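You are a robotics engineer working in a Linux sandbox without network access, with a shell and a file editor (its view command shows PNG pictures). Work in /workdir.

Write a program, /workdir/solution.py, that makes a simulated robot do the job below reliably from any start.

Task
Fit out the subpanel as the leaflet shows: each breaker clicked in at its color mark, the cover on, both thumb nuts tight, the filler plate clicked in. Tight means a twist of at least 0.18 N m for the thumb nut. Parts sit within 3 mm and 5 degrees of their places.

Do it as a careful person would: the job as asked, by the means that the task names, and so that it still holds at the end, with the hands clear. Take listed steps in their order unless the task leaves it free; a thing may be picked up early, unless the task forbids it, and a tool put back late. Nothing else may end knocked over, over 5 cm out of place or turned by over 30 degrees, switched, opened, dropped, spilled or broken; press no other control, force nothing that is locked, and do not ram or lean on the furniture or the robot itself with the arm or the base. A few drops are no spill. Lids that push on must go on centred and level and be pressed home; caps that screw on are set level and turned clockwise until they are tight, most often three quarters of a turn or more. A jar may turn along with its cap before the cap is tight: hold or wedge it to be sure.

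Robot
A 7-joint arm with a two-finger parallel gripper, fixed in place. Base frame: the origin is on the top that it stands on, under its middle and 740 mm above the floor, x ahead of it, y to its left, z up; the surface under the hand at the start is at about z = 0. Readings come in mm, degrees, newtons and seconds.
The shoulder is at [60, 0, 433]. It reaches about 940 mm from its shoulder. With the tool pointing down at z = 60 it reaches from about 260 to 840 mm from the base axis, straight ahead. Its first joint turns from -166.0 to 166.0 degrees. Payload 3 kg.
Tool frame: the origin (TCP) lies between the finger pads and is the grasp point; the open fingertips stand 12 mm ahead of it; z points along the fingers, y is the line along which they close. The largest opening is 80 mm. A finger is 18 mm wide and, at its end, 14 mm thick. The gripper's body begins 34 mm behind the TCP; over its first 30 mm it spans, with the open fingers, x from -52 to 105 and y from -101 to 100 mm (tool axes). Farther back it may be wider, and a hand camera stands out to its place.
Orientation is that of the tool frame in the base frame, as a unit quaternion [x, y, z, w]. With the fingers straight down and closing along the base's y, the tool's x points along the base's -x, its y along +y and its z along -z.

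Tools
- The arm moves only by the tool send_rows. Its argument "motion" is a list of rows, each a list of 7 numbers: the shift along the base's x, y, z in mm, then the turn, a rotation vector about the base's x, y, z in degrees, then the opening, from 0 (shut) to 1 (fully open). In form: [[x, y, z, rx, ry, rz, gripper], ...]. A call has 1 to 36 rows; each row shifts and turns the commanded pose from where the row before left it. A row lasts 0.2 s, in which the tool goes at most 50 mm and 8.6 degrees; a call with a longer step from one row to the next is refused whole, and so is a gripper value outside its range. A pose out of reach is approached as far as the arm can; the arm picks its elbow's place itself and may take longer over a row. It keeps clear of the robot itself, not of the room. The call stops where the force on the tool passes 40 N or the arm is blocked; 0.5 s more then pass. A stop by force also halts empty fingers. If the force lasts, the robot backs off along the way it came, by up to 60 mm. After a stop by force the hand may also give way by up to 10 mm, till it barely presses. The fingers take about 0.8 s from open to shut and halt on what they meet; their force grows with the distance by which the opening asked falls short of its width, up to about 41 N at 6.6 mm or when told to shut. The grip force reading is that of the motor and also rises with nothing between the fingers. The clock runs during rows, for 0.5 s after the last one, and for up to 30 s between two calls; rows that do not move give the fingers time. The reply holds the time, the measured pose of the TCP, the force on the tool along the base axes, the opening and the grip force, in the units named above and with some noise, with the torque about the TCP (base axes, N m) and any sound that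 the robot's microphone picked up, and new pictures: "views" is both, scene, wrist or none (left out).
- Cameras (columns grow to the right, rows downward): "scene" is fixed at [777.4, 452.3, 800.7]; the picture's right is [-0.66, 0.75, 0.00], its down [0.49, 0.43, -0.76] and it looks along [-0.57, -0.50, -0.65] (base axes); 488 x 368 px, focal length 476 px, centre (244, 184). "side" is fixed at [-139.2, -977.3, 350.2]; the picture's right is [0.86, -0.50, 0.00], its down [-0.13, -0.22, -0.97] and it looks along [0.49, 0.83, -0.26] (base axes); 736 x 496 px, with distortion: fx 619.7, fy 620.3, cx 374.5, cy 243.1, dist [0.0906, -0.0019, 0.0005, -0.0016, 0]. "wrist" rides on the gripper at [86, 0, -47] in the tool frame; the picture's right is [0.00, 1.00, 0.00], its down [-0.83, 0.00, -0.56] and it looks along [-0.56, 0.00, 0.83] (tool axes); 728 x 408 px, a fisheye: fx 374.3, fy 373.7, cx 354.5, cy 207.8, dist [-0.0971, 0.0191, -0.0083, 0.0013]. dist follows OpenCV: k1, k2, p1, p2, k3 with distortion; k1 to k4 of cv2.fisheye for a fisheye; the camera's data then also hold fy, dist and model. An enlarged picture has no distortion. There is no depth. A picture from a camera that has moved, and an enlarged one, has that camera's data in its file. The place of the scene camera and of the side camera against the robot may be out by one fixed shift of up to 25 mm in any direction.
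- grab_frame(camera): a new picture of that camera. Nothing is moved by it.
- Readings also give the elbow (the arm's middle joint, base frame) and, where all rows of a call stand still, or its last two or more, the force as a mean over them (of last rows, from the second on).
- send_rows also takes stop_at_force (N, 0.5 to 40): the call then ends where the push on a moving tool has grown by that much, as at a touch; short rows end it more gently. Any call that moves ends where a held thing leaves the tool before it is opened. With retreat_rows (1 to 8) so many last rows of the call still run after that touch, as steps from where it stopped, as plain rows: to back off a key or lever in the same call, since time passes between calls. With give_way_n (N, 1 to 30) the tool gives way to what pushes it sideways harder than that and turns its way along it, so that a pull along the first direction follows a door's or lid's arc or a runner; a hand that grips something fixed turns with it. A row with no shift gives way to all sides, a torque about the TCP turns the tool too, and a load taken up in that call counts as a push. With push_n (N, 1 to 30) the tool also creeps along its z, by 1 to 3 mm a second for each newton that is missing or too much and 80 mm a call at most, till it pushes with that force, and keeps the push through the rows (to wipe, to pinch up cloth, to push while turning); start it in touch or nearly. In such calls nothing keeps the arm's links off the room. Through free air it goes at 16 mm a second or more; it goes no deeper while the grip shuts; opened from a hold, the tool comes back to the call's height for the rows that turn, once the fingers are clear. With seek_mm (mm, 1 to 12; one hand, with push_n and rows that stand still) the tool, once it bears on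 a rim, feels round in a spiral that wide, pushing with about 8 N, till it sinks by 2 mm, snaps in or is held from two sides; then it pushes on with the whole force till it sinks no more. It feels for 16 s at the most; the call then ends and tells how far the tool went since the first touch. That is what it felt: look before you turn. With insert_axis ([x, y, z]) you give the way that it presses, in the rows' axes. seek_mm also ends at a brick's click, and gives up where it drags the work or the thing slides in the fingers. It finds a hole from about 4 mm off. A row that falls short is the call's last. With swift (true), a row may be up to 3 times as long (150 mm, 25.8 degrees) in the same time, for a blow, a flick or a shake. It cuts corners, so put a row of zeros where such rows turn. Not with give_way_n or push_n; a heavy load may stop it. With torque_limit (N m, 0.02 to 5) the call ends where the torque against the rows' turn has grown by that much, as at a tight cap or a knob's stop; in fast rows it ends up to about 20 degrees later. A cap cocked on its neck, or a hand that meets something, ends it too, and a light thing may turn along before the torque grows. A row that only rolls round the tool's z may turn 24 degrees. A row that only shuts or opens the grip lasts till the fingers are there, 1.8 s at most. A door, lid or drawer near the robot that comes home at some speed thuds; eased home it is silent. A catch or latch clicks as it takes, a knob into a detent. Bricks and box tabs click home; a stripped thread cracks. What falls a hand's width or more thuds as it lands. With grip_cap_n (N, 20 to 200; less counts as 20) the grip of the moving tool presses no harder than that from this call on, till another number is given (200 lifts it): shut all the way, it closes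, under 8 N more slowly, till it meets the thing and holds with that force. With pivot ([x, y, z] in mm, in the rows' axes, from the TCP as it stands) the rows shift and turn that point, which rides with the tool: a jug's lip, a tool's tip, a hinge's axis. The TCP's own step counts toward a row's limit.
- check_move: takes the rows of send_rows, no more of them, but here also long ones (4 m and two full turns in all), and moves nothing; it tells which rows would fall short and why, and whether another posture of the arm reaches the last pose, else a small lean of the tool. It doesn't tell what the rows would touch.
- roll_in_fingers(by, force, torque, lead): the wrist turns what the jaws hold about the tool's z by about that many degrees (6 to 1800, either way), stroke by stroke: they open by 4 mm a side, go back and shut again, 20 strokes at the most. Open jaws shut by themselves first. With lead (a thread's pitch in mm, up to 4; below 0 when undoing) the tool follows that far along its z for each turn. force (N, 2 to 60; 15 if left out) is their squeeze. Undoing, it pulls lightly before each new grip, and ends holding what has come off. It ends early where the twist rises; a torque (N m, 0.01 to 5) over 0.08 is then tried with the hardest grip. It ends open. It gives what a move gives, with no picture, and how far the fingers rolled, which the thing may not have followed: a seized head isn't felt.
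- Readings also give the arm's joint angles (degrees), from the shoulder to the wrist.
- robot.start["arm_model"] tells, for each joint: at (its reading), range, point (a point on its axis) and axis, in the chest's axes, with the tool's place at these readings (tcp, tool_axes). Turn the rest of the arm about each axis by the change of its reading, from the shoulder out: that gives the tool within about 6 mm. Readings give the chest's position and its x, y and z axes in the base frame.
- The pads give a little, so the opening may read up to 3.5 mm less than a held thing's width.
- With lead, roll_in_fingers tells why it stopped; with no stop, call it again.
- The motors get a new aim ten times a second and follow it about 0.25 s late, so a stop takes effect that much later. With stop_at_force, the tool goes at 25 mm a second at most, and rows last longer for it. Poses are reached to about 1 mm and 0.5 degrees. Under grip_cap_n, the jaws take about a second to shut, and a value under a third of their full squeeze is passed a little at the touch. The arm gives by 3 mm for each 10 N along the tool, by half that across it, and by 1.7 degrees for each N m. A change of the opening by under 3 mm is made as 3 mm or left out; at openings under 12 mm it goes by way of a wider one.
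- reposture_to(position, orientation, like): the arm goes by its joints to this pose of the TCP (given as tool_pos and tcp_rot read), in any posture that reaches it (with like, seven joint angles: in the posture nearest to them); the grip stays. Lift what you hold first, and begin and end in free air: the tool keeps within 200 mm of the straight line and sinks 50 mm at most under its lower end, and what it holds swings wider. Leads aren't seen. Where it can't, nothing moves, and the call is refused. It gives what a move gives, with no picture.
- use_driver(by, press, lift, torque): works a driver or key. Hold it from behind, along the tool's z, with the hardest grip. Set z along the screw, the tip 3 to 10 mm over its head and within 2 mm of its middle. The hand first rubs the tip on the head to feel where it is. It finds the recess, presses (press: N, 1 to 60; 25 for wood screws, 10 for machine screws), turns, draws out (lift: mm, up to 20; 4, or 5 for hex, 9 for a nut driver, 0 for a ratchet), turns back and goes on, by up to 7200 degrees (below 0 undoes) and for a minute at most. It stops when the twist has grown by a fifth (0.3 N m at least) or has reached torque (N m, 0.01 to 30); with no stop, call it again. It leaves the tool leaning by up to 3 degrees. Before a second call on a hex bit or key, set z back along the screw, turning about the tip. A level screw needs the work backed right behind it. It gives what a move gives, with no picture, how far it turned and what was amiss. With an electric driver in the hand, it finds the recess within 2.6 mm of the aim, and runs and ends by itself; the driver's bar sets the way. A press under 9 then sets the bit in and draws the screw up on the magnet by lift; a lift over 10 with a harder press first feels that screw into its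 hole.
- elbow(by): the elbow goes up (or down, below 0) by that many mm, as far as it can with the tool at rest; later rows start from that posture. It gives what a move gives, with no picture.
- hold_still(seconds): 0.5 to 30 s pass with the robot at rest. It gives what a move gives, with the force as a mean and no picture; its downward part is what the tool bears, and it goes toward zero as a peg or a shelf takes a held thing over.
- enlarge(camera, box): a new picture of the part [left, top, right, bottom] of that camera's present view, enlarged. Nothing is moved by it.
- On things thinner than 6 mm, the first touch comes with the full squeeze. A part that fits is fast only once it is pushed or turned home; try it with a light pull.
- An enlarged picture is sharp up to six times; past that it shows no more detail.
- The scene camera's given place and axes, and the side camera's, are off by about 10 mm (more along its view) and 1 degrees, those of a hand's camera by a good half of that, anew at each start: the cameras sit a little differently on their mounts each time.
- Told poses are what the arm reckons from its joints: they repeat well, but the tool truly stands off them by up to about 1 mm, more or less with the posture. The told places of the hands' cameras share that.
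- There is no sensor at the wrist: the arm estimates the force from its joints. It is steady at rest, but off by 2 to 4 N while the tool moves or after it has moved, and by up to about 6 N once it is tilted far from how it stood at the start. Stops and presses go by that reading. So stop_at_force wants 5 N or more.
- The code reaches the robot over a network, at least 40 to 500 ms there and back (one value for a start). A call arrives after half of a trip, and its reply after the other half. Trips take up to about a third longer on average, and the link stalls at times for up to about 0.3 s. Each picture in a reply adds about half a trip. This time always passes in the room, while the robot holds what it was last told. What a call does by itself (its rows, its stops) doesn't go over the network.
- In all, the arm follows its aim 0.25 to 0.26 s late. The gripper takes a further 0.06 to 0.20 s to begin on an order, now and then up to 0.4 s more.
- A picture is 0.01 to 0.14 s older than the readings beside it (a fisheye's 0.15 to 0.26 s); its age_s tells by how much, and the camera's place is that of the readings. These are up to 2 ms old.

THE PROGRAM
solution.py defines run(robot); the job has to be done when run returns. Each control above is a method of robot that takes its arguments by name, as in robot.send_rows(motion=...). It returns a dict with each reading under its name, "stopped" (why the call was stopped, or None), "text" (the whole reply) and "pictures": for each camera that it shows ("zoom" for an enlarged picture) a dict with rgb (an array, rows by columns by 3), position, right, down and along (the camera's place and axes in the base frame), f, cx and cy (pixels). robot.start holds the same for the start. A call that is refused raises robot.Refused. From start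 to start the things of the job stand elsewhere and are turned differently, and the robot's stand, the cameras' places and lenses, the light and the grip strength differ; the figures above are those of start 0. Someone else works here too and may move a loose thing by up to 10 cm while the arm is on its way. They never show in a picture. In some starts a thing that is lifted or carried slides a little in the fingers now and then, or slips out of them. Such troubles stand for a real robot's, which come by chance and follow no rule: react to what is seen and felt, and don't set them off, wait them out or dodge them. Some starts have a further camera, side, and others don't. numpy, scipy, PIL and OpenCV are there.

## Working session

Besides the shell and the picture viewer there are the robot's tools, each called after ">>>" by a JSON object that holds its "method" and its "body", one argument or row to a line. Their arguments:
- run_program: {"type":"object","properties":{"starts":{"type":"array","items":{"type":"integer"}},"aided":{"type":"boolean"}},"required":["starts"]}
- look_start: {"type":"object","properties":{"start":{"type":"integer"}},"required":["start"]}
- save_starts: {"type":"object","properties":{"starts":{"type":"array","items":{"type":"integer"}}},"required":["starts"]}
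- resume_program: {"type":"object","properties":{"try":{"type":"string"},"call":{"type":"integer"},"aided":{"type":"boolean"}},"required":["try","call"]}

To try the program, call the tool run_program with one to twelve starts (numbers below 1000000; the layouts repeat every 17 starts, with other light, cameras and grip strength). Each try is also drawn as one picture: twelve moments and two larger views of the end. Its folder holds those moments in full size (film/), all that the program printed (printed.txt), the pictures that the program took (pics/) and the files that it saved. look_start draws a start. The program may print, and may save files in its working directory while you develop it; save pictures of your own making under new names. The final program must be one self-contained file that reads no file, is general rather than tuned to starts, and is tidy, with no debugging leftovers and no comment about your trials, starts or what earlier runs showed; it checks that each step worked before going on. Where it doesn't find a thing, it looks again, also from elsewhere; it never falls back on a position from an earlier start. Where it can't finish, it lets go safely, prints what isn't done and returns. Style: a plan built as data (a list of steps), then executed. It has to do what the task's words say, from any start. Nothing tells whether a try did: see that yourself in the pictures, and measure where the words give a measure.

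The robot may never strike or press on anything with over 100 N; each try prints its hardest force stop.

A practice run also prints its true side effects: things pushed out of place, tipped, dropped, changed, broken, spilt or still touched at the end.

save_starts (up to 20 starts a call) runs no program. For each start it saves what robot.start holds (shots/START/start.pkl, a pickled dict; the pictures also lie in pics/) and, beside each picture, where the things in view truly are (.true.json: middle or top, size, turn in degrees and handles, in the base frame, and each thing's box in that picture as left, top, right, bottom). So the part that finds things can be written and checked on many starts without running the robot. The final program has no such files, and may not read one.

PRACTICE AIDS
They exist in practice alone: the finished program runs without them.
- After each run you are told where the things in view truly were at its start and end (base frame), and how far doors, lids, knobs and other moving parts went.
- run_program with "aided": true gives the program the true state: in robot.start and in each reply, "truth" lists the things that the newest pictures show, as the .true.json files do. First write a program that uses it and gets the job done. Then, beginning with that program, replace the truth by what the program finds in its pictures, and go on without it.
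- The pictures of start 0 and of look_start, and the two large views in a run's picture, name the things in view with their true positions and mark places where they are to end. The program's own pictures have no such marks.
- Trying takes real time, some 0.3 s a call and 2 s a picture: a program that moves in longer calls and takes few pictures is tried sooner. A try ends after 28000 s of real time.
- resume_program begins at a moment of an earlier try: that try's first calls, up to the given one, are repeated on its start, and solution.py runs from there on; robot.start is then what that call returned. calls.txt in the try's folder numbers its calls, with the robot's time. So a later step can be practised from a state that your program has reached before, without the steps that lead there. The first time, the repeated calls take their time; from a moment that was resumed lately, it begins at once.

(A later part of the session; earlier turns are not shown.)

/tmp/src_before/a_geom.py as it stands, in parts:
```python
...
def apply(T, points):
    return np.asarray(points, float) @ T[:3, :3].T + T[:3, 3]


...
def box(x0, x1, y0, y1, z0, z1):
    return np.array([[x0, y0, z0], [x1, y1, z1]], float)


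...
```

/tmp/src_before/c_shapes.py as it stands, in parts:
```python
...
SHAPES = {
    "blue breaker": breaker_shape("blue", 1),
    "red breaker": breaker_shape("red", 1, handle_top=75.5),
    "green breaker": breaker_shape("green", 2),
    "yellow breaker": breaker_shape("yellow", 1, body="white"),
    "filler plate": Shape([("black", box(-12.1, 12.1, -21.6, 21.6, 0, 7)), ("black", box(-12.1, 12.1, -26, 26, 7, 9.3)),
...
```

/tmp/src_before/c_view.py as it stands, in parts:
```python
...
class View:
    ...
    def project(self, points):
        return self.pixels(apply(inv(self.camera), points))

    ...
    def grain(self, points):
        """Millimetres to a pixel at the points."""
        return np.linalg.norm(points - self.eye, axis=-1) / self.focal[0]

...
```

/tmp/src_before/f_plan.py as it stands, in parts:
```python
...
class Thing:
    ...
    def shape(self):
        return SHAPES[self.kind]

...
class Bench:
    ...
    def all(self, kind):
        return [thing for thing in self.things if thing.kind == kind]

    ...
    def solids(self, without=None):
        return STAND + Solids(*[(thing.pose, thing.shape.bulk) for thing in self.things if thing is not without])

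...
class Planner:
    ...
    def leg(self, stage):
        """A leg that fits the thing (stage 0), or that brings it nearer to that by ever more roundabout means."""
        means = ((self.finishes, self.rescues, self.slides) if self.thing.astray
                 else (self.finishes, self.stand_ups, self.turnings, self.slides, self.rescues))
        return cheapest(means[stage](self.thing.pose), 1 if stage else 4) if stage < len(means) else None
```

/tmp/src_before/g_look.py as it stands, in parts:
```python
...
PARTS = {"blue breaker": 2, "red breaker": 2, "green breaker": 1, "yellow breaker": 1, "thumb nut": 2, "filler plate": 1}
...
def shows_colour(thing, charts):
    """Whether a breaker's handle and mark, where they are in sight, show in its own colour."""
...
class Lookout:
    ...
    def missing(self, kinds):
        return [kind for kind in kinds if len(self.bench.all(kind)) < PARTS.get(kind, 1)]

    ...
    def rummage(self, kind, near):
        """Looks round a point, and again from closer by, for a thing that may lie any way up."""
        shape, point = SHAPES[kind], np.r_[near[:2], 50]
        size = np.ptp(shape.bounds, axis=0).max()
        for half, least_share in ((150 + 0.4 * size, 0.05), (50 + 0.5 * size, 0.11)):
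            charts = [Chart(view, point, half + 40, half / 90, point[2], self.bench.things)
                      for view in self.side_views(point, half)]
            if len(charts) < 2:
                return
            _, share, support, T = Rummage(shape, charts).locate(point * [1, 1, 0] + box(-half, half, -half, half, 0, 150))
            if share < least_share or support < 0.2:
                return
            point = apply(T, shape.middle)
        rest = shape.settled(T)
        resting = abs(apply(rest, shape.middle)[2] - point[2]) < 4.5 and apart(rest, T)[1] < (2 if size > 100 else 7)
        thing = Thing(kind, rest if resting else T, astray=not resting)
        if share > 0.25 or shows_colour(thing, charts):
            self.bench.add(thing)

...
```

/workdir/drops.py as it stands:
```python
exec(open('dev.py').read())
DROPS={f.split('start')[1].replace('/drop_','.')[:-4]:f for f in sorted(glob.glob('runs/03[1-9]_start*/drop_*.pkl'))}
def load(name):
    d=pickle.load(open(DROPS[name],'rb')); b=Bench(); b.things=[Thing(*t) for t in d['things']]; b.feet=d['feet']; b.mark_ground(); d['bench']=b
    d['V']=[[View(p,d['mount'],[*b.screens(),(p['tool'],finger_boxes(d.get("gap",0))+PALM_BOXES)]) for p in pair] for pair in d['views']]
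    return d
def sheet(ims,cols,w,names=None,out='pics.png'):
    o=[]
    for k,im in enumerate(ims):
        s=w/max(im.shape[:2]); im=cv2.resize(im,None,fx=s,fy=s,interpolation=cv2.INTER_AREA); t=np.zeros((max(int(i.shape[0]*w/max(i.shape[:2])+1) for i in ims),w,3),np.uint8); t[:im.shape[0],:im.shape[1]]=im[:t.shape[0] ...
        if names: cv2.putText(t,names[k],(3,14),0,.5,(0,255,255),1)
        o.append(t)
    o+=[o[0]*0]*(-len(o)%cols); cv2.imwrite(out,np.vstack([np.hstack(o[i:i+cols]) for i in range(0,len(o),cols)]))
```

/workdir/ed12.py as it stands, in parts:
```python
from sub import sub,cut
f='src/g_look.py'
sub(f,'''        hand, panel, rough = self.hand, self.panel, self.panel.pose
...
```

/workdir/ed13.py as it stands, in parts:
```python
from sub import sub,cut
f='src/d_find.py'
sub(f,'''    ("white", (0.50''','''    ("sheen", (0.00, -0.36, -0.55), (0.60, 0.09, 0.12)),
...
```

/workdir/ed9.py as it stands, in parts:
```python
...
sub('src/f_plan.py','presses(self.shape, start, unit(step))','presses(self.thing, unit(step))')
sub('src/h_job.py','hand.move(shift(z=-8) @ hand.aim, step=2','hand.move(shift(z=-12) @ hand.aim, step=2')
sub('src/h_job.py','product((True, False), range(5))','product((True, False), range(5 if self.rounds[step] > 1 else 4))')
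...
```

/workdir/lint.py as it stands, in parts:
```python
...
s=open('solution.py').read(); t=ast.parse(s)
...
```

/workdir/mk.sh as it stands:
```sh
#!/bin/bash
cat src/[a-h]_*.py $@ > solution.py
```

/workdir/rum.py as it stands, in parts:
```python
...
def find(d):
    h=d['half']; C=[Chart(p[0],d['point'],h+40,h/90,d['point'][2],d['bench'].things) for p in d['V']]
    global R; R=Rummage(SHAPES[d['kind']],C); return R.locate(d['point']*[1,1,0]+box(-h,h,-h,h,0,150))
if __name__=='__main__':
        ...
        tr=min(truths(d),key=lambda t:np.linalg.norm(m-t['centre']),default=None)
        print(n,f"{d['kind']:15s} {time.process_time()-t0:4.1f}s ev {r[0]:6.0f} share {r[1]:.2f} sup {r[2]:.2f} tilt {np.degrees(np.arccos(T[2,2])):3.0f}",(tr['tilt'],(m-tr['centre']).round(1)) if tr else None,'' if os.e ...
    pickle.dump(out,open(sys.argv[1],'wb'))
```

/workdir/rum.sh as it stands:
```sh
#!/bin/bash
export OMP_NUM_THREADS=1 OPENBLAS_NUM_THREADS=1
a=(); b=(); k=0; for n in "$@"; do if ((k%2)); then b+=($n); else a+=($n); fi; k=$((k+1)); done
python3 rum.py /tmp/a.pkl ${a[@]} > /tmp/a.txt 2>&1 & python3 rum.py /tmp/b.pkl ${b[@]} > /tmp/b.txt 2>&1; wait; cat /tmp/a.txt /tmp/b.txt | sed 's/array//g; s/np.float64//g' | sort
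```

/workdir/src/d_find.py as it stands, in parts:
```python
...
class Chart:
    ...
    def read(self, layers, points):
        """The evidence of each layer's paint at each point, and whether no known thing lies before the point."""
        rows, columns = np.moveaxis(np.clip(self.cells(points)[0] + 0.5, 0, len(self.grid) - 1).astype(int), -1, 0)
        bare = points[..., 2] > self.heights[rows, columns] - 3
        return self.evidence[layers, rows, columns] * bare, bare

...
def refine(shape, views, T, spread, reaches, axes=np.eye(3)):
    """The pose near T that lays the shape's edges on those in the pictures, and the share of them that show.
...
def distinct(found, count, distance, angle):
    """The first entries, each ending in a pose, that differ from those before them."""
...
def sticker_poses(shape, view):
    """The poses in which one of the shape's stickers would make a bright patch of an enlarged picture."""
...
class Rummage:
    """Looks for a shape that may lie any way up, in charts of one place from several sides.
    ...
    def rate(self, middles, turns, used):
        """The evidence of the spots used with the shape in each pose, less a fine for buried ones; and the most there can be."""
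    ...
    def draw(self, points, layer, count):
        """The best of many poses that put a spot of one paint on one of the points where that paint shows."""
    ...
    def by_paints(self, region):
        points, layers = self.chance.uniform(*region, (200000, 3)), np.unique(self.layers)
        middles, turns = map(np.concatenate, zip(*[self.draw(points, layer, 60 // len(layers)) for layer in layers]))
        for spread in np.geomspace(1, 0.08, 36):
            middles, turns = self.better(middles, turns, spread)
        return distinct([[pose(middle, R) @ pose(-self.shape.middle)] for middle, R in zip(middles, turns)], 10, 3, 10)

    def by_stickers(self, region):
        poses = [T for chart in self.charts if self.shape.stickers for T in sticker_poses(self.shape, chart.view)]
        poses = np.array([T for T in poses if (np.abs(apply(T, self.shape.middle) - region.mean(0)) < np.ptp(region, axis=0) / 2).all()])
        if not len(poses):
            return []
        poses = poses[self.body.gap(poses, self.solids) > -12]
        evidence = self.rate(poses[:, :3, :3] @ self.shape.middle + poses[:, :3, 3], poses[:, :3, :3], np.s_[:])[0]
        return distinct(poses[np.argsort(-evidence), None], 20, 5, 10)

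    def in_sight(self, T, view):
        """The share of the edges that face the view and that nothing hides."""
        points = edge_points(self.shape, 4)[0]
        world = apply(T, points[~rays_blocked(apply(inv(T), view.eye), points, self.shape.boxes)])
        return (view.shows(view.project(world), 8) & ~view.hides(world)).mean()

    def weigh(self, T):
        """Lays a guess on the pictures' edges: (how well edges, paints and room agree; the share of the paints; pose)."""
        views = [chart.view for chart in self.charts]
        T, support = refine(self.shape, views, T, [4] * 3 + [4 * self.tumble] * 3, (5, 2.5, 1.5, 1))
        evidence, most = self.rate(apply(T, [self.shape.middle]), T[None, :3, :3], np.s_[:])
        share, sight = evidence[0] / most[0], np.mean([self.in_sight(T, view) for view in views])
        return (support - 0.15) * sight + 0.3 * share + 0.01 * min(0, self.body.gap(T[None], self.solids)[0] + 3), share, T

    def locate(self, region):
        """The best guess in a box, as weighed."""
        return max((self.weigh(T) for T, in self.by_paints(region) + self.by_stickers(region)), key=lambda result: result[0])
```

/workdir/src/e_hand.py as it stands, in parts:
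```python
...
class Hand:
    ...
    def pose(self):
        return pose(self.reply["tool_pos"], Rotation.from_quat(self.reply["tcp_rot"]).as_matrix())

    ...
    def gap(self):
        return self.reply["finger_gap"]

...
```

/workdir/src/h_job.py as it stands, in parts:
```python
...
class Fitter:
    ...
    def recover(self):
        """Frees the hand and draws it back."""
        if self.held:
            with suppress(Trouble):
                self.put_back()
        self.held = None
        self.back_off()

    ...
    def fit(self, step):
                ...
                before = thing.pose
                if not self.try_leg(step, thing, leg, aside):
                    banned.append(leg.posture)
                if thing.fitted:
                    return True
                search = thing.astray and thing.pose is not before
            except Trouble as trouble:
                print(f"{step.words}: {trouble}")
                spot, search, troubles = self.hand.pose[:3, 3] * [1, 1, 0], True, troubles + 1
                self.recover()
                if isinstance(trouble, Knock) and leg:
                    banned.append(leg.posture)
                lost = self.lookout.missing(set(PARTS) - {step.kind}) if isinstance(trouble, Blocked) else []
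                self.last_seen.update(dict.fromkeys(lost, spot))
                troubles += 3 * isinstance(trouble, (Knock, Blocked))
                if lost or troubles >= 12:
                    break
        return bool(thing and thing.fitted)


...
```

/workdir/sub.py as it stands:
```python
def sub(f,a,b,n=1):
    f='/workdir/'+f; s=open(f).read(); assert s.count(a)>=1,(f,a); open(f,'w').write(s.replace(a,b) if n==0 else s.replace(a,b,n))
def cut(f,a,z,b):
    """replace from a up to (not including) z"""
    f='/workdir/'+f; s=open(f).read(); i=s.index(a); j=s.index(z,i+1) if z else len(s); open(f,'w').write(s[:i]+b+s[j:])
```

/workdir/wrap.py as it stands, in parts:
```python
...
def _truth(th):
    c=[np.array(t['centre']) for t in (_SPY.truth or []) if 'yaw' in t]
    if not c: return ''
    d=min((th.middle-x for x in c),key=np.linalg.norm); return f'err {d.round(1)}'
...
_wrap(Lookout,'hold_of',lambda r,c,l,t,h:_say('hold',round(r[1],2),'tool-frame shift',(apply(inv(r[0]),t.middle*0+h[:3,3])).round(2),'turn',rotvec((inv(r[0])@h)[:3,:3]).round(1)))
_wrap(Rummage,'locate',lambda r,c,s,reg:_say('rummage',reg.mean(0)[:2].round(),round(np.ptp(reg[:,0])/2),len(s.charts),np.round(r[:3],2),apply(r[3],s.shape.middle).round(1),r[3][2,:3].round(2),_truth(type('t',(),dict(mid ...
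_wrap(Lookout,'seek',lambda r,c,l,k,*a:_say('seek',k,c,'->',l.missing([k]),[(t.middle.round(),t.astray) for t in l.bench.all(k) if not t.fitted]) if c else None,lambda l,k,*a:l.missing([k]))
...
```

```bash
cd /workdir; PYTHONPATH=. python3 - <<'E'
from sub import *
cut('src/h_job.py','''                spot, search, troubles = self.hand.pose''','''        return bool(thing and thing.fitted)''','''                spot, search = self.hand.pose[:3, 3] * [1, 1, 0], True
                troubles += 4 if isinstance(trouble, (Knock, Blocked)) else 1
                lost = self.lookout.missing(PARTS) if isinstance(trouble, Blocked) else []
                self.last_seen.update(dict.fromkeys(lost, spot))
                self.recover()
                if isinstance(trouble, Knock) and leg:
                    banned.append(leg.posture)
                if troubles >= 12 or set(lost) - {step.kind}:
                    break
''')
E
cat > q6.py <<'E'
import pickle,numpy as np,sys
D={k:v for f in 'ab' for k,v in pickle.load(open(f'/tmp/r{f}.pkl','rb')).items()}
good=lambda r:r['err'][0]<4.5 and r['err'][1]<6
f=lambda r:'-'.ljust(38) if r is None else f"{r['src']}{r['k']:<2d} {r['score']:5.2f} sh{r['share']*100:3.0f} su{r['sup']*100:3.0f} v{r['vis']*100:3.0f} g{min(r['gap'],99):3.0f} c{int(r['col'])} e{r['err'][0]:3.0f}"
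for n,d in sorted(D.items(),key=lambda e:(e[1]['kind'].split()[-1],e[1]['half']>140,e[0])):
    R=d['res']; top=max(R,key=lambda r:r['score']); old=max([r for r in R if r['src']=='p'],key=lambda r:r['ev']*r['sup'])
    g=max([r for r in R if good(r)],key=lambda r:r['score'],default=None); b=max([r for r in R if r['err'][0]>8 or r['err'][1]>8],key=lambda r:r['score'],default=None)
    print(f'{n:8s}{d["kind"][:3]} h{d["half"]:3.0f} n{d["there"]} {d["t"]:2.0f}s','OK ' if good(top) else 'BAD','ok ' if good(old) else 'bad',f(g),'|',f(b))
E
python3 q6.py
```

```text
5012.2  blu h 88 n1 18s OK  ok  p0   0.40 sh 76 su 32 v100 g 73 c1 e  2 | s19  0.21 sh 56 su 19 v100 g 77 c1 e  6
5012.4  red h 88 n0 14s BAD bad -                                      | s5   0.06 sh-14 su 29 v 67 g  2 c0 e 94
5012.6  red h 88 n1 20s OK  ok  s1   0.36 sh  8 su 51 v 94 g -1 c1 e  1 | p2   0.05 sh  7 su 21 v 98 g -5 c1 e 13
5013.2  blu h 88 n1 19s OK  ok  p3   0.49 sh 75 su 46 v 94 g -5 c1 e  1 | s11  0.18 sh 56 su 16 v 96 g  1 c0 e  8
5013.4  blu h 88 n1 17s OK  ok  s0   0.49 sh 69 su 44 v100 g 38 c1 e  2 | s2   0.15 sh  5 su 28 v100 g 36 c0 e 14
5014.2  gre h 88 n1 24s OK  ok  p1   0.34 sh 36 su 38 v 99 g  0 c1 e  1 | s8   0.16 sh 23 su 24 v100 g  2 c1 e 10
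5014.4  red h 88 n1 17s OK  bad s0   0.18 sh  0 su 40 v 72 g  1 c1 e  1 | s9   0.09 sh -8 su 30 v 73 g  3 c0 e  8
5014.6  red h 88 n1 17s OK  bad s2   0.25 sh -9 su 42 v100 g  2 c1 e  2 | s0   0.13 sh -2 su 50 v 39 g 17 c0 e 86
5014.8  blu h 88 n1 21s OK  ok  s0   0.43 sh 39 su 47 v 98 g -2 c1 e  1 | p7   0.17 sh 30 su 24 v 96 g -3 c1 e 10
5015.10 blu h 88 n0 15s BAD bad -                                      | p3   0.05 sh  3 su 21 v100 g -5 c0 e153
5015.12 blu h 88 n0 13s BAD bad -                                      | p4   0.00 sh  0 su  7 v  1 g 48 c0 e357
5015.14 blu h 88 n0 14s BAD bad -                                      | p0   0.00 sh  0 su  0 v  0 g 46 c0 e377
5015.16 blu h 88 n0 14s BAD bad -                                      | p2   0.00 sh  0 su  0 v  0 g 21 c0 e135
5015.2  red h 88 n1 14s OK  ok  s3   0.35 sh 10 su 47 v 99 g  1 c1 e  2 | s7   0.17 sh-11 su 37 v 92 g 23 c0 e 53
5015.4  red h 88 n1 18s OK  ok  s0   0.31 sh 22 su 39 v100 g  1 c1 e  1 | s8   0.11 sh -8 su 51 v 37 g 16 c0 e109
5015.6  blu h 88 n1 17s OK  bad s1   0.30 sh  5 su 44 v100 g  1 c1 e  2 | s8   0.06 sh-14 su 27 v 84 g -2 c0 e 60
5015.8  blu h 88 n1 20s OK  ok  s0   0.32 sh  6 su 46 v100 g  1 c1 e  1 | s10  0.08 sh-13 su 29 v 82 g -2 c0 e 60
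5016.2  blu h 88 n1 18s OK  ok  p6   0.47 sh 59 su 44 v100 g 23 c1 e  2 | s7   0.17 sh -6 su 34 v100 g 23 c0 e 12
5018.2  gre h 88 n1 23s OK  ok  p3   0.36 sh 14 su 46 v 99 g -1 c1 e  0 | p6   0.03 sh  2 su 17 v100 g -3 c1 e  5
5020.10 red h 88 n0 20s BAD bad -                                      | p3   0.33 sh 56 su 31 v100 g 46 c0 e170
5021.2  red h 88 n1 18s OK  ok  s11  0.35 sh 13 su 46 v100 g  0 c1 e  1 | p7   0.12 sh  2 su 27 v100 g  2 c1 e  9
5023.2  red h 88 n1 20s OK  ok  p1   0.44 sh 51 su 45 v 96 g  1 c1 e  1 | s12  0.18 sh -8 su 36 v100 g  1 c0 e 10
5023.7  blu h 88 n1 18s OK  bad s0   0.28 sh -2 su 44 v 97 g -1 c0 e  2 | s10  0.15 sh -9 su 33 v100 g  4 c0 e  9
5000.1  blu h170 n1 19s OK  ok  s6   0.28 sh 19 su 37 v100 g  0 c1 e  1 | s18  0.06 sh  0 su 21 v100 g  1 c0 e 11
5000.2  red h170 n0 17s OK  ok  p1   0.15 sh 19 su 34 v 51 g  2 c0 e  2 | p9   0.06 sh 14 su 22 v 51 g -4 c0 e 12
5002.1  gre h170 n1 24s OK  ok  p2   0.36 sh 43 su 39 v 97 g -1 c1 e  1 | s10  0.16 sh 14 su 26 v100 g  3 c1 e  9
5002.2  red h170 n1 15s BAD bad -                                      | s14  0.03 sh-27 su 36 v 51 g  1 c0 e162
5002.3  blu h170 n1 19s OK  ok  s0   0.36 sh 17 su 46 v100 g 28 c1 e  1 | s6   0.14 sh  5 su 28 v100 g 23 c1 e  5
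5003.1  red h170 n1 18s OK  ok  s1   0.33 sh 13 su 47 v 89 g -0 c1 e  1 | s6   0.10 sh  3 su 28 v 79 g -4 c1 e  8
5003.2  blu h170 n1 15s OK  ok  s3   0.29 sh 18 su 47 v 73 g  0 c1 e  1 | p3   0.09 sh  9 su 24 v 75 g  0 c1 e 11
5003.3  yel h170 n0  9s BAD bad -                                      | p5   0.09 sh 10 su 40 v 23 g  6 c0 e 24
5005.1  red h170 n1 15s OK  bad s1   0.22 sh 34 su 30 v 96 g -6 c1 e  2 | p3   0.16 sh 21 su 26 v 95 g -2 c1 e 12
5005.2  gre h170 n0 17s BAD bad -                                      | p8   0.02 sh  0 su 22 v 27 g  0 c0 e511
5005.3  red h170 n2 18s OK  ok  s12  0.25 sh  5 su 39 v 97 g  0 c1 e  2 | p6   0.14 sh 30 su 22 v 97 g -5 c1 e 10
5008.1  blu h170 n1 16s OK  ok  s0   0.17 sh  8 su 31 v 91 g -3 c1 e  3 | p4   0.03 sh -1 su 18 v100 g -1 c1 e  7
5008.2  red h170 n1 17s OK  bad s7   0.14 sh  1 su 29 v 97 g -3 c1 e  2 | s16  0.05 sh-27 su 32 v 93 g -5 c0 e109
5008.3  gre h170 n1 19s OK  ok  p2   0.23 sh 31 su 31 v 85 g -2 c1 e  2 | s6   0.12 sh 15 su 24 v 87 g  9 c1 e 11
5009.1  red h170 n1 19s OK  ok  p0   0.29 sh 22 su 38 v 97 g -0 c1 e  1 | s8   0.06 sh  2 su 21 v 98 g  2 c1 e 13
5009.2  gre h170 n1 18s OK  ok  p3   0.28 sh  2 su 42 v100 g  1 c1 e  1 | p6   0.11 sh  3 su 25 v 99 g -3 c1 e  6
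5009.3  red h170 n2 19s OK  ok  s3   0.28 sh 15 su 39 v 98 g -0 c1 e  1 | s8   0.14 sh  8 su 26 v 98 g  9 c1 e  8
5011.1  red h170 n0 14s BAD bad -                                      | p7   0.08 sh 15 su 30 v 26 g  1 c1 e 11
5011.2  blu h170 n1 17s OK  ok  s1   0.23 sh 13 su 36 v 88 g  2 c1 e  3 | s11  0.07 sh  7 su 21 v 91 g -3 c1 e  9
5011.3  yel h170 n1  7s OK  ok  p5   0.21 sh 12 su 35 v 88 g  0 c1 e  1 | p8   0.11 sh 21 su 20 v 90 g  2 c1 e 15
5012.1  blu h180 n1 17s BAD bad s4   0.23 sh 56 su 21 v100 g 77 c1 e  4 | s16  0.19 sh 46 su 20 v100 g 67 c0 e 13
5012.3  red h180 n1 16s OK  ok  s3   0.28 sh  7 su 42 v 95 g -2 c1 e  3 | s11  0.06 sh-14 su 25 v100 g  2 c1 e 14
5012.5  red h180 n1 17s OK  ok  p1   0.18 sh 10 su 32 v 91 g -3 c1 e  3 | s3   0.08 sh  8 su 22 v 92 g -4 c1 e  3
5013.1  blu h180 n1 19s OK  ok  p1   0.39 sh 72 su 38 v 87 g -6 c1 e  3 | s15  0.21 sh 58 su 20 v 91 g -2 c1 e  8
5013.3  blu h180 n1 19s OK  ok  p0   0.43 sh 68 su 38 v100 g 39 c1 e  1 | s12  0.19 sh -0 su 34 v100 g 38 c0 e 18
5014.1  gre h180 n1 25s OK  ok  s1   0.26 sh 35 su 31 v 99 g -1 c1 e  2 | s15  0.14 sh 22 su 22 v100 g  4 c1 e 13
5014.10 red h185 n1 19s BAD bad -                                      | p0   0.28 sh 51 su 30 v 87 g  8 c0 e 78
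5014.3  red h180 n1 19s BAD bad s4   0.10 sh -2 su 26 v100 g -0 c1 e  3 | s15  0.10 sh-23 su 32 v100 g  2 c0 e106
5014.5  red h180 n1 20s OK  ok  s0   0.23 sh  7 su 36 v100 g  1 c1 e  2 | s8   0.10 sh  5 su 24 v 98 g -5 c1 e  2
5014.7  blu h180 n1 20s OK  ok  s0   0.27 sh 38 su 31 v 99 g -1 c1 e  2 | p1   0.15 sh 23 su 23 v 92 g -3 c1 e  6
5014.9  red h258 n1 18s BAD bad -                                      | p3   0.18 sh 50 su 19 v 78 g  7 c0 e 94
5015.1  red h180 n1 16s OK  ok  s2   0.23 sh 14 su 36 v 89 g -2 c1 e  2 | s7   0.06 sh  4 su 20 v 96 g  2 c1 e 10
5015.11 blu h180 n0 15s BAD bad -                                      | p6   0.08 sh-23 su 29 v100 g 69 c0 e227
5015.13 blu h180 n0 17s BAD bad -                                      | p5  -0.01 sh-32 su 24 v100 g 58 c0 e211
5015.15 blu h180 n0 15s BAD bad -                                      | p1   0.07 sh  2 su 30 v 41 g -1 c1 e 54
5015.17 blu h258 n0 18s BAD bad -                                      | p3   0.10 sh 50 su 10 v100 g 99 c0 e416
5015.18 blu h185 n0 19s BAD bad -                                      | p6   0.14 sh 51 su 14 v100 g 99 c0 e399
5015.19 blu h258 n0 17s BAD bad -                                      | p7   0.19 sh 51 su 18 v100 g 99 c0 e409
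5015.20 blu h185 n0 18s BAD bad -                                      | p4   0.16 sh 52 su 16 v100 g 97 c0 e399
5015.21 blu h258 n0 17s BAD bad -                                      | p1   0.12 sh 51 su 11 v100 g 99 c0 e420
5015.22 blu h185 n0 17s BAD bad -                                      | p2   0.14 sh 42 su 17 v100 g 86 c0 e390
5015.23 blu h258 n0 16s BAD bad -                                      | s0   0.12 sh  6 su 25 v100 g 52 c0 e385
5015.24 blu h185 n0 17s BAD bad -                                      | p7   0.19 sh 41 su 21 v100 g 79 c0 e384
5015.3  red h180 n1 18s BAD bad -                                      | p3   0.07 sh 11 su 20 v 73 g -2 c1 e  8
5015.5  blu h180 n1 19s OK  ok  s13  0.28 sh 11 su 40 v 97 g  0 c1 e  1 | s14  0.04 sh -2 su 20 v100 g -0 c1 e 24
5015.7  blu h180 n1 18s OK  ok  s0   0.22 sh  3 su 37 v 95 g -0 c1 e  0 | s7   0.00 sh-12 su 19 v 99 g -2 c1 e 27
5015.9  blu h180 n1 18s OK  ok  s2   0.28 sh 19 su 36 v100 g -0 c1 e  1 | p3   0.22 sh 17 su 34 v100 g -4 c1 e  3
5016.1  blu h180 n1 19s OK  ok  p2   0.35 sh 61 su 32 v100 g 23 c1 e  3 | p9   0.23 sh 49 su 23 v100 g 28 c1 e  6
5017.1  red h180 n1 19s OK  ok  p2   0.37 sh 77 su 34 v 97 g -8 c1 e  1 | s6   0.27 sh 78 su 25 v 98 g -9 c1 e  5
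5018.1  gre h180 n1 22s OK  ok  s8   0.27 sh  8 su 40 v 99 g -1 c1 e  1 | p4   0.03 sh -0 su 18 v100 g -0 c1 e  5
5020.7  red h180 n1 17s OK  bad s0   0.12 sh-13 su 32 v 96 g -2 c0 e  1 | p1   0.04 sh -0 su 26 v 35 g 46 c0 e296
5020.8  red h180 n1 14s OK  bad s4   0.14 sh-14 su 33 v 97 g -2 c1 e  1 | s6   0.02 sh-18 su 22 v100 g  5 c0 e 15
5020.9  red h180 n1 21s BAD bad -                                      | s0   0.30 sh 51 su 29 v100 g 47 c0 e170
5021.1  red h180 n1 20s OK  ok  s3   0.22 sh 17 su 31 v100 g  1 c1 e  4 | s4   0.11 sh 12 su 22 v100 g  4 c1 e 11
5021.5  red h180 n1 19s OK  bad p0   0.15 sh -3 su 32 v 94 g -3 c1 e  2 | p4   0.04 sh -3 su 20 v 95 g  0 c0 e  9
5021.6  red h180 n1 17s OK  bad s0   0.15 sh -4 su 32 v 95 g -1 c0 e  2 | s4   0.03 sh-11 su 21 v 99 g -0 c0 e 16
5023.1  red h180 n1 21s OK  ok  s1   0.40 sh 45 su 43 v 96 g -1 c1 e  2 | p9   0.14 sh 28 su 21 v 98 g -2 c1 e  4
5023.5  blu h180 n1 18s OK  bad s2   0.21 sh  2 su 37 v 96 g -0 c1 e  1 | s12  0.05 sh-11 su 26 v 94 g -4 c0 e 11
6005.a  gre h180 n1 21s BAD bad -                                      | p8   0.11 sh  0 su 32 v 67 g 11 c0 e275
6005.b  gre h180 n1 18s BAD bad -                                      | s17  0.19 sh-13 su 38 v 99 g -1 c1 e 14
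5000.3  cov h260 n1  8s OK  ok  p3   0.41 sh 71 su 36 v 95 g  2 c1 e  2 | -                                     
5002.4  cov h260 n1 10s OK  ok  p3   0.35 sh 55 su 40 v 88 g -7 c1 e  1 | p5  -0.07 sh 40 su 16 v 74 g-22 c1 e 27
5003.4  cov h260 n1  8s OK  ok  p2   0.51 sh 89 su 41 v 99 g  3 c1 e  2 | -                                     
5005.4  cov h260 n1  9s OK  ok  p4   0.44 sh 61 su 40 v100 g  1 c1 e  2 | -                                     
5008.4  cov h260 n1  6s OK  ok  p0   0.48 sh 92 su 35 v100 g 31 c1 e  2 | -                                     
5009.4  cov h260 n1 10s OK  ok  p3   0.49 sh 72 su 43 v 98 g  1 c1 e  2 | p8  -0.09 sh 53 su 17 v 91 g-31 c1 e 16
5011.4  cov h260 n1 11s OK  ok  p1   0.35 sh 77 su 27 v 97 g  2 c1 e  2 | p9  -0.07 sh 64 su 14 v 91 g-28 c1 e 15
5012.7  cov h258 n1  8s BAD bad -                                      | p8   0.04 sh 19 su 20 v 63 g -8 c1 e170
5012.8  cov h258 n1  9s BAD bad -                                      | p9   0.09 sh 35 su 13 v 79 g  7 c1 e123
5012.9  cov h185 n1 10s BAD bad -                                      | p9   0.14 sh 21 su 26 v 72 g -1 c1 e178
5013.5  cov h258 n1 11s BAD bad -                                      | p1   0.12 sh 38 su 22 v 97 g -9 c1 e 13
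5013.6  cov h185 n1 12s OK  ok  p3   0.48 sh 46 su 49 v100 g  1 c1 e  1 | p5   0.11 sh 42 su 24 v 92 g-13 c1 e 21
5016.3  cov h258 n1 10s OK  ok  p1   0.37 sh 34 su 42 v100 g  1 c1 e  1 | p5   0.08 sh 27 su 14 v100 g 11 c1 e 23
5016.4  cov h185 n1 12s OK  ok  p2   0.34 sh 35 su 38 v100 g -0 c1 e  0 | p5  -0.07 sh 26 su 15 v 94 g-18 c1 e 18
5013.10 thu h 62 n1  9s OK  ok  p0   0.54 sh 92 su 41 v100 g 55 c1 e  1 | -                                     
5013.8  thu h 62 n1  8s OK  ok  p0   0.49 sh 87 su 38 v100 g -0 c1 e  1 | -                                     
5016.6  thu h 62 n1  9s OK  ok  p0   0.55 sh 75 su 47 v100 g  0 c1 e  1 | -                                     
5001.1  thu h170 n1  7s OK  bad p5   0.13 sh 18 su 46 v 22 g  2 c1 e  2 | p2   0.13 sh 17 su 50 v 22 g 15 c1 e 16
5001.2  thu h170 n2  4s OK  ok  p0   0.46 sh 90 su 34 v100 g 22 c1 e  2 | -                                     
5004.1  thu h170 n1  6s OK  ok  p0   0.27 sh 54 su 37 v 50 g -1 c1 e  1 | -                                     
5004.2  thu h170 n1  5s OK  ok  p0   0.45 sh 91 su 32 v100 g  4 c1 e  2 | -                                     
5007.1  thu h170 n1  5s OK  ok  p0   0.50 sh 89 su 38 v100 g  1 c1 e  1 | -                                     
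5007.2  thu h170 n1  5s OK  ok  p0   0.52 sh 93 su 40 v100 g 83 c1 e  2 | -                                     
5010.1  thu h170 n0  6s BAD bad -                                      | p0   0.33 sh 65 su 34 v 76 g 15 c1 e542
5010.2  thu h170 n0  5s BAD bad -                                      | p0   0.49 sh 78 su 48 v 79 g  2 c1 e272
5013.7  thu h160 n1  6s OK  ok  p0   0.58 sh 89 su 46 v100 g  0 c1 e  1 | -                                     
5013.9  thu h160 n2  6s OK  ok  p0   0.37 sh 90 su 26 v100 g 53 c1 e  2 | -                                     
5016.5  thu h160 n1  6s OK  ok  p0   0.58 sh 79 su 49 v100 g -0 c1 e  1 | -                                     
5013.12 fil h 76 n1 10s OK  ok  p9   0.46 sh 86 su 39 v 83 g -0 c1 e  1 | p5   0.41 sh 79 su 35 v 91 g -0 c1 e  9
5001.3  fil h170 n1  7s OK  ok  p4   0.38 sh 36 su 42 v 97 g -1 c1 e  2 | p7   0.26 sh 37 su 33 v 90 g -4 c1 e 18
5004.3  fil h170 n1  7s OK  ok  p0   0.31 sh 36 su 42 v 69 g -0 c1 e  1 | p2   0.24 sh 34 su 34 v 72 g -4 c1 e  1
5010.3  fil h170 n0  7s BAD bad -                                      | p2   0.32 sh 31 su 46 v 75 g -1 c1 e361
5013.11 fil h171 n1  8s OK  ok  p6   0.41 sh 79 su 34 v 90 g  0 c1 e  2 | p8   0.32 sh 78 su 24 v 84 g -1 c1 e  2
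5016.7  fil h171 n1  7s BAD bad -                                      | p5   0.08 sh 13 su 18 v 76 g  0 c1 e186
5016.8  fil h171 n1  7s BAD bad -                                      | p3   0.09 sh  4 su 32 v 67 g -7 c1 e228
```

```bash
cd /workdir; PYTHONPATH=. python3 - <<'E'
from sub import *
sub('src/g_look.py','for half, least_share in ((150 + 0.4 * size, 0.05), (50 + 0.5 * size, 0.11)):','for half, least in ((150 + 0.4 * size, 0.06), (50 + 0.5 * size, 0.17)):')
cut('src/g_look.py','            _, share, support, T = Rummage(','            point = apply(T, shape.middle)','''            region = point * [1, 1, 0] + box(-half, half, -half, half, 0, 150)
            score, T = Rummage(shape, charts, self.bench.solids()).locate(region)
            if score < least:
                return
''')
sub('src/g_look.py','if share > 0.25 or shows_colour(thing, charts):','if score > 0.25 or shows_colour(thing, charts):')
cut('src/d_find.py','    def weigh(self, T):',None,'''    def weigh(self, T):
        """Lays a guess on the pictures' edges; gives how well its edges, its paints and the room bear it out, and its pose."""
        views = [chart.view for chart in self.charts]
        T, support = refine(self.shape, views, T, [4] * 3 + [4 * self.tumble] * 3, (5, 2.5, 1.5, 1))
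        evidence, most = self.rate(apply(T, [self.shape.middle]), T[None, :3, :3], np.s_[:])
        sight, overlap = np.mean([self.in_sight(T, view) for view in views]), -self.body.gap(T[None], self.solids)[0]
        return (support - 0.15) * sight + 0.3 * evidence[0] / most[0] - 0.01 * max(0, overlap - 3), T

    def locate(self, region):
        """The best guess in a box, as weighed."""
        return max((self.weigh(T) for T, in self.by_paints(region) + self.by_stickers(region)), key=lambda result: result[0])
''')
cut('src/d_find.py','    def by_stickers(self, region):','    def in_sight','''    def by_stickers(self, region):
        poses = np.array([T for chart in self.charts for T in sticker_poses(self.shape, chart.view)]).reshape(-1, 4, 4)
        middles = poses[:, :3, :3] @ self.shape.middle + poses[:, :3, 3]
        likely = ((middles > region[0]) & (middles < region[1])).all(1)
        if likely.any():
            likely[likely] = self.body.gap(poses[likely], self.solids) > -12
        evidence = self.rate(middles[likely], poses[likely, :3, :3], np.s_[:])[0]
        return distinct(poses[likely][np.argsort(-evidence), None], 20, 5, 10)

''')
sub('wrap.py',"np.round(r[:3],2),apply(r[3],s.shape.middle).round(1),r[3][2,:3].round(2),_truth(type('t',(),dict(middle=apply(r[3],s.shape.middle)))))","round(r[0],2),apply(r[1],s.shape.middle).round(1),r[1][2,:3].round(2),_truth(type('t',(),dict(middle=apply(r[1],s.shape.middle)))))")
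sub('rum.py',"Rummage(SHAPES[d['kind']],C)","Rummage(SHAPES[d['kind']],C,d['bench'].solids())")
sub('rum.py',"ev {r[0]:6.0f} share {r[1]:.2f} sup {r[2]:.2f}","score {r[0]:.2f}")
E
python3 -c "
import pickle
for f in 'ab': print(len(pickle.load(open(f'/tmp/r{f}.pkl','rb'))))"; cat fake.py | head -80; cat paths.sh; cat lint.py
```

```text
60
61
"""Kinematic stand-in for the robot: runs the real Fitter logic with true poses instead of pictures."""
import os
exec(open('dev.py').read())
L=pickle.load(open('layouts.pkl','rb'))
PIC=json.load(open('start0/pics/000_wrist.json'))
class Fake:
    class Refused(Exception): pass
    def __init__(s,q): s.q=np.array(q,float); s.gap=80.; s.t=0; s.n=0; s.aim=tool_at(s.q); s.start=s.reply(); s.width=0
    def reply(s,stop=None,text=''):
        T=tool_at(s.q); s.n+=1
        return {'tool_pos':T[:3,3].tolist(),'tcp_rot':Rotation.from_matrix(T[:3,:3]).as_quat().tolist(),'joint angles':s.q.tolist(),'finger_gap':s.gap,'force':[0,0,0],'moment':[0,0,0],'stopped':stop,'text':text}
    def send_rows(s,motion,**o):
        for r in motion:
            B=pose(s.aim[:3,3]+r[:3],twist([0,0,0,*r[3:6]])[:3,:3]@s.aim[:3,:3])
            if np.abs(r[:6]).max()>0:
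                p=follow(s.q,fill_in([s.aim,B],15,4))
                if not len(p): s.aim=tool_at(s.q); return s.reply(None,'out of reach')
                s.q=p[0,-1]
            s.aim=B; s.gap=max(r[6]*80,s.width); s.t+=.2 if 'stop_at_force' not in o else max(.2,np.linalg.norm(r[:3])/25)
        s.t+=.7
        return s.reply()
    def check_move(s,motion): return {'text':''}
    def reposture_to(s,position,orientation,like):
        s.t+=1+np.abs(s.q-like).max()/45; s.q=np.array(like); s.aim=tool_at(s.q); return s.reply()
def view_at(hand,screens):
    C=hand.pose@CAMERA_ON_TOOL
    return View(dict(PIC,rgb=np.zeros((408,728,3),np.uint8),position=C[:3,3],right=C[:3,0],down=C[:3,1],along=C[:3,2]),np.eye(4),[*screens,(hand.pose,finger_boxes(hand.gap)+PALM_BOXES)])
def play(name,items,q0,upto=99,verbose=False):
    robot=Fake(q0); f=Fitter(robot); lk=f.lookout; truth=[Thing(k,T) for k,T in items]; log=[]; t0=time.time()
    looks=[0]
    def look(points=None,without=None): looks[0]+=1; return view_at(f.hand,f.bench.screens(without))
    lk.look=look
    def visible(v,t,share):
        scr=v.screens; v.screens=[s for s in scr if s[1] is not t.shape.boxes]+[(o.pose,o.shape.boxes) for o in truth if o is not t and o.kind in PARTS]
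        P=apply(t.pose,t.shape.spots[::3]); ok=v.shows(v.project(P),10)&~v.hides(P); v.screens=scr
        return ok.mean()>share
    def find_large(kind,near,poses=None):
        t=[t for t in truth if t.kind==kind][0]
        for v in lk.overlooks(near,38):
            if visible(v,t,.6) and np.linalg.norm((t.middle-v.eye)[:2])<400: f.bench.add(t); return t,v
        raise Trouble('no '+kind)
    def find_parts(kinds,near,most=None):
        n=0
        for v in lk.overlooks(near,20):
            n+=1
            for t in truth:
                if t.kind in PARTS and t not in f.bench.things and visible(v,t,.85) and np.linalg.norm((t.middle-v.eye)[:2])<520: f.bench.add(t)
            if not lk.missing(kinds): break
        log.append(f'looks{n}'+str(lk.missing(kinds) or ''))
    lk.find_large=find_large; lk.find_parts=find_parts
    g=globals(); g['align']=lambda m,p,s:(m,p); g['refine']=lambda sh,v,T,*a:(T,1); g['locate']=lambda sh,c,poses,*a,**k:(1,1,1,poses[0]); g['Chart']=lambda *a,**k:None
    lk.confirm=lambda t:True; lk.hold_of=lambda t,h:(h,1)
    def take(t,leg): f.reach_for(t,leg); robot.width=leg.grip.width; f.hand.jaws(0); f.held,f.hold,f.trail=t,leg.grip.hold,[f.hand.aim]
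    def lower(T,**k): f.hand.go(T); return 0
    def let_go(at,plain=f.let_go): w=robot.width; robot.width=0; plain(at)
    def slide(t,leg): f.reach_for(t,leg); f.hand.go(leg.way[-1]); t.pose=leg.goal
    def fasten(self,place,aside): f.hand.go(place@f.hold)
    def run_leg(step,t,leg,aside,plain=f.run_leg):
        log.append(('D' if not leg.grip.width else 'F' if leg.final else 'U' if leg.goal[2,2]>.9 else 'H')); plain(step,t,leg,aside)
    f.take,f.lower,f.let_go,f.slide,f.run_leg=take,lower,let_go,slide,run_leg
    plan=build_plan()[:upto]
    for s in plan: s.fasten=fasten
    def do(step,plain=f.fit):
        log.append(' '+step.kind[0]+':'); r=plain(step)
        if not r: log.append('FAIL')
        return r
    f.fit=do
    try: lk.survey(); log.append(f' t{robot.t:.0f} v{looks[0]}'); execute(f,plan)
    except Trouble as t:
        import traceback; log.append(f' GIVEUP {t} {[x.name for x in traceback.extract_tb(t.__traceback__)][1:]} {robot.q.round()}')
    print(name,''.join(log),f't{robot.t:.0f} cpu{time.time()-t0:.0f}','LEFT %d'%len(plan) if plan else '',flush=True)
    return f
def q_of(s): return pickle.load(open(f'shots/{s}/start.pkl','rb'))['joint angles']
if __name__=='__main__':
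    for s in map(int,sys.argv[2:]): play(s,L[s],q_of(s),int(sys.argv[1]))
export OMP_NUM_THREADS=1 OPENBLAS_NUM_THREADS=1
python3 paths.py 0 1 2 3 4 5 6 7 8 > s1.txt 2>&1 &  python3 paths.py 9 10 11 12 13 14 15 16 > s2.txt 2>&1; wait; cat s1.txt s2.txt | sed 's/looks. t.. v..//' | paste - -; python3 pathpic.py
import ast,re,sys
s=open('solution.py').read(); t=ast.parse(s)
names=set()
for n in ast.walk(t):
    if isinstance(n,(ast.FunctionDef,ast.ClassDef)): names.add(n.name)
    if isinstance(n,ast.Name) and isinstance(n.ctx,ast.Store): names.add(n.id)
    if isinstance(n,ast.Attribute) and isinstance(n.ctx,ast.Store): names.add(n.attr)
    if isinstance(n,ast.alias): names.add(n.asname or n.name)
loads={n.id for n in ast.walk(t) if isinstance(n,ast.Name) and isinstance(n.ctx,ast.Load)}|{n.attr for n in ast.walk(t) if isinstance(n,ast.Attribute) and isinstance(n.ctx,ast.Load)}
print('unused',sorted(names-loads))
for f in ast.walk(t):
    if isinstance(f,ast.FunctionDef):
        used={n.id for n in ast.walk(f) if isinstance(n,ast.Name) and isinstance(n.ctx,ast.Load)}
        un=[a.arg for a in f.args.args if a.arg not in used and a.arg!='self']+[n.id for n in ast.walk(f) if isinstance(n,ast.Name) and isinstance(n.ctx,ast.Store) and n.id not in used and n.id!='_']
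        if un: print(f.name,un)
print(len(s.splitlines()),'lines; longest',max(map(len,s.splitlines())),'; over 120:',sum(len(l)>120 for l in s.splitlines()), 'open(' in s)
```

```bash
cd /workdir; export OMP_NUM_THREADS=1 OPENBLAS_NUM_THREADS=1; pkill -f q5.py; ./rum.sh 5019.7 5019.8 5019.6 5019.4 5023.11 5023.13 5022.9 5022.5 5021.4 5020.12 5022.3 5023.15; python3 fake.py 99 3 > /tmp/f1.txt 2>&1 & python3 fake.py 99 11; wait; cat /tmp/f1.txt; ./mk.sh; python3 lint.py
```

```text
5019.4 cover            9.4s score 0.35 tilt   6 (7, ([-0.1,  1. ,  1.7])) 
5019.6 thumb nut        8.9s score 0.45 tilt   0 (0, ([-0. ,  0.8,  2.3])) 
5019.7 filler plate     7.6s score 0.45 tilt   1 (0, ([ 1.8,  0.2, -0.2])) 
5019.8 filler plate     8.8s score 0.55 tilt   1 (0, ([1.1, 0.6, 0.7])) 
5020.12 red breaker     17.8s score 0.32 tilt  89 (87, ([ 166. , -264.3,  -21.9])) 
5021.4 green breaker   20.9s score 0.46 tilt   0 (0, ([-2. , -0.2,  0.3])) 
5022.3 cover            9.7s score 0.40 tilt  30 (30, ([0.3, 0. , 1.5])) 
5022.5 thumb nut        8.8s score 0.49 tilt   0 (0, ([-0.1, -0.3,  2.8])) 
5022.9 filler plate     9.5s score 0.52 tilt 129 (131, ([-0.1, -0.3,  1.4])) 
5023.11 yellow breaker  11.7s score 0.53 tilt  90 (90, ([-0.3, -1.4,  0.1])) 
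5023.13 yellow breaker   9.6s score 0.57 tilt  90 (90, ([-0.3, -0.9,  0.1])) 
5023.15 cover           10.2s score 0.26 tilt  21 (21, ([ 0.9,  0.7, -0.2])) 
11 looks2 t44 v11 b:UF r:F g:UF r:UF b:UF y:UF c:F t:F t:UF f:F t772 cpu14 
3 looks2 t44 v11 b:UF r:UF g:HUF r:F b:HUF y:UF c:F t:F t:F f:F t876 cpu22 
unused ['_', '__add__', '__init__']
fit_filler ['aside']
fit_cover ['aside']
fit_nut ['aside']
2236 lines; longest 134 ; over 120: 30 False
```

```bash
cd /workdir; export OMP_NUM_THREADS=1 OPENBLAS_NUM_THREADS=1; python3 - <<'E'
exec(open('rum.py').read().split("if __name__")[0])
D={k:v for f in 'ab' for k,v in pickle.load(open(f'/tmp/r{f}.pkl','rb')).items()}
ims=[]
for n in ('5020.10','5014.10'):
    d=load(n); r=max(D[n]['res'],key=lambda r:r['score']); sh=SHAPES[d['kind']]; m=apply(r['T'],sh.middle)
    print(n,m,[(t['name'][:12],np.round(t['centre'])) for t in d['truth'] if np.linalg.norm(np.array(t['centre'])-m)<60],[(k,apply(T,SHAPES[k].middle).round()) for k,T,_ in d['things'] if 'breaker' in k])
    for p in d['V']:
        im=draw(p[0],[(sh,r['T'])]); u=p[0].project(m[None])[0].astype(int); h=int(70/p[0].grain(m)); ims.append(im[max(0,u[1]-h):u[1]+h,max(0,u[0]-h):u[0]+h])
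sheet(ims,3,330)
E
```

```text
5020.10 [416.48  92.47  37.7 ] [('double break', array([414.,  92.,  25.]))] [('blue breaker', array([739., 514.,  12.])), ('yellow breaker', array([715., 172.,  12.])), ('red breaker', array([287., 280.,  78.])), ('blue breaker', array([262., 280.,  77.]))]
5014.10 [ 446.16 -261.13   58.38] [] [('yellow breaker', array([ 165., -635.,   12.])), ('blue breaker', array([ 280., -161.,   77.])), ('red breaker', array([ 280., -187.,   78.])), ('green breaker', array([ 280., -225.,   77.])), ('blue breaker', array([ 280., -288.,   77.]))]
```

View /workdir/pics.png

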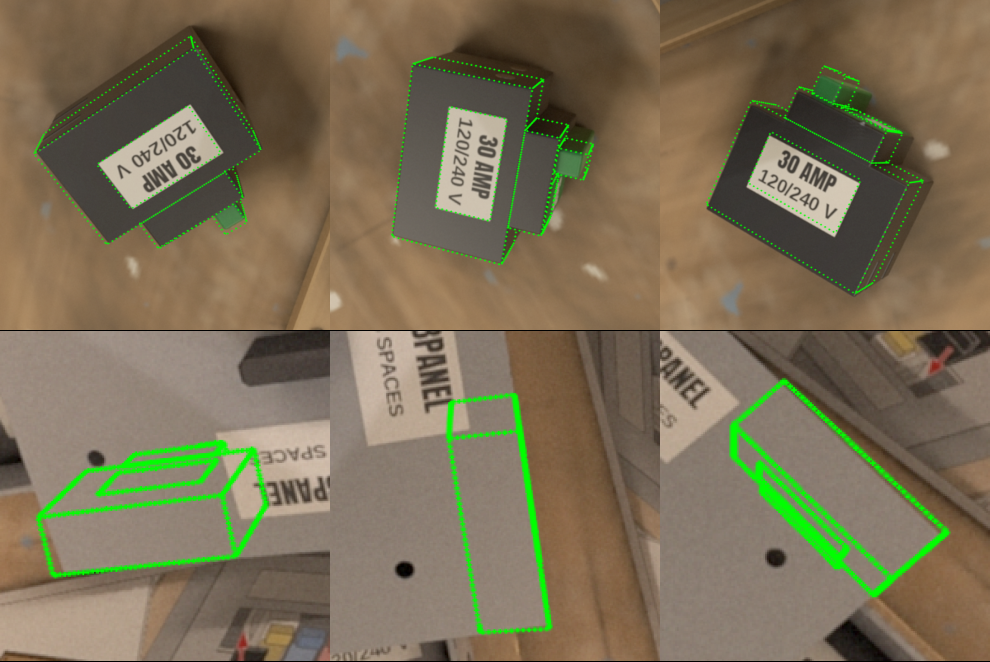

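```bash
cd /workdir; PYTHONPATH=. python3 - <<'E'
from sub import *
sub('src/g_look.py','if score > 0.25 or shows_colour(thing, charts):','if shows_colour(thing, charts) or (score > 0.25 and self.missing([*PARTS, "cover"]) == [kind]):')
E
sed -n '/def rummage/,/def find_flat/p' src/g_look.py; ./mk.sh; python3 lint.py; cp solution.py solution_034.py; rm -rf src_034; cp -r src src_034; echo '{"recovers":14}' > opt.json; ./mk.sh wrap.py; python3 -c "import solution"
```

```text
    def rummage(self, kind, near):
        """Looks round a point, and again from closer by, for a thing that may lie any way up."""
        shape, point = SHAPES[kind], np.r_[near[:2], 50]
        size = np.ptp(shape.bounds, axis=0).max()
        for half, least in ((150 + 0.4 * size, 0.06), (50 + 0.5 * size, 0.17)):
            charts = [Chart(view, point, half + 40, half / 90, point[2], self.bench.things)
                      for view in self.side_views(point, half)]
            if len(charts) < 2:
                return
            region = point * [1, 1, 0] + box(-half, half, -half, half, 0, 150)
            score, T = Rummage(shape, charts, self.bench.solids()).locate(region)
            if score < least:
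                return
            point = apply(T, shape.middle)
        rest = shape.settled(T)
        resting = abs(apply(rest, shape.middle)[2] - point[2]) < 4.5 and apart(rest, T)[1] < (2 if size > 100 else 7)
        thing = Thing(kind, rest if resting else T, astray=not resting)
        if shows_colour(thing, charts) or (score > 0.25 and self.missing([*PARTS, "cover"]) == [kind]):
            self.bench.add(thing)

    def find_flat(self, kind, near, most_views=None):
unused ['_', '__add__', '__init__']
fit_filler ['aside']
fit_cover ['aside']
fit_nut ['aside']
2236 lines; longest 134 ; over 120: 30 False
```

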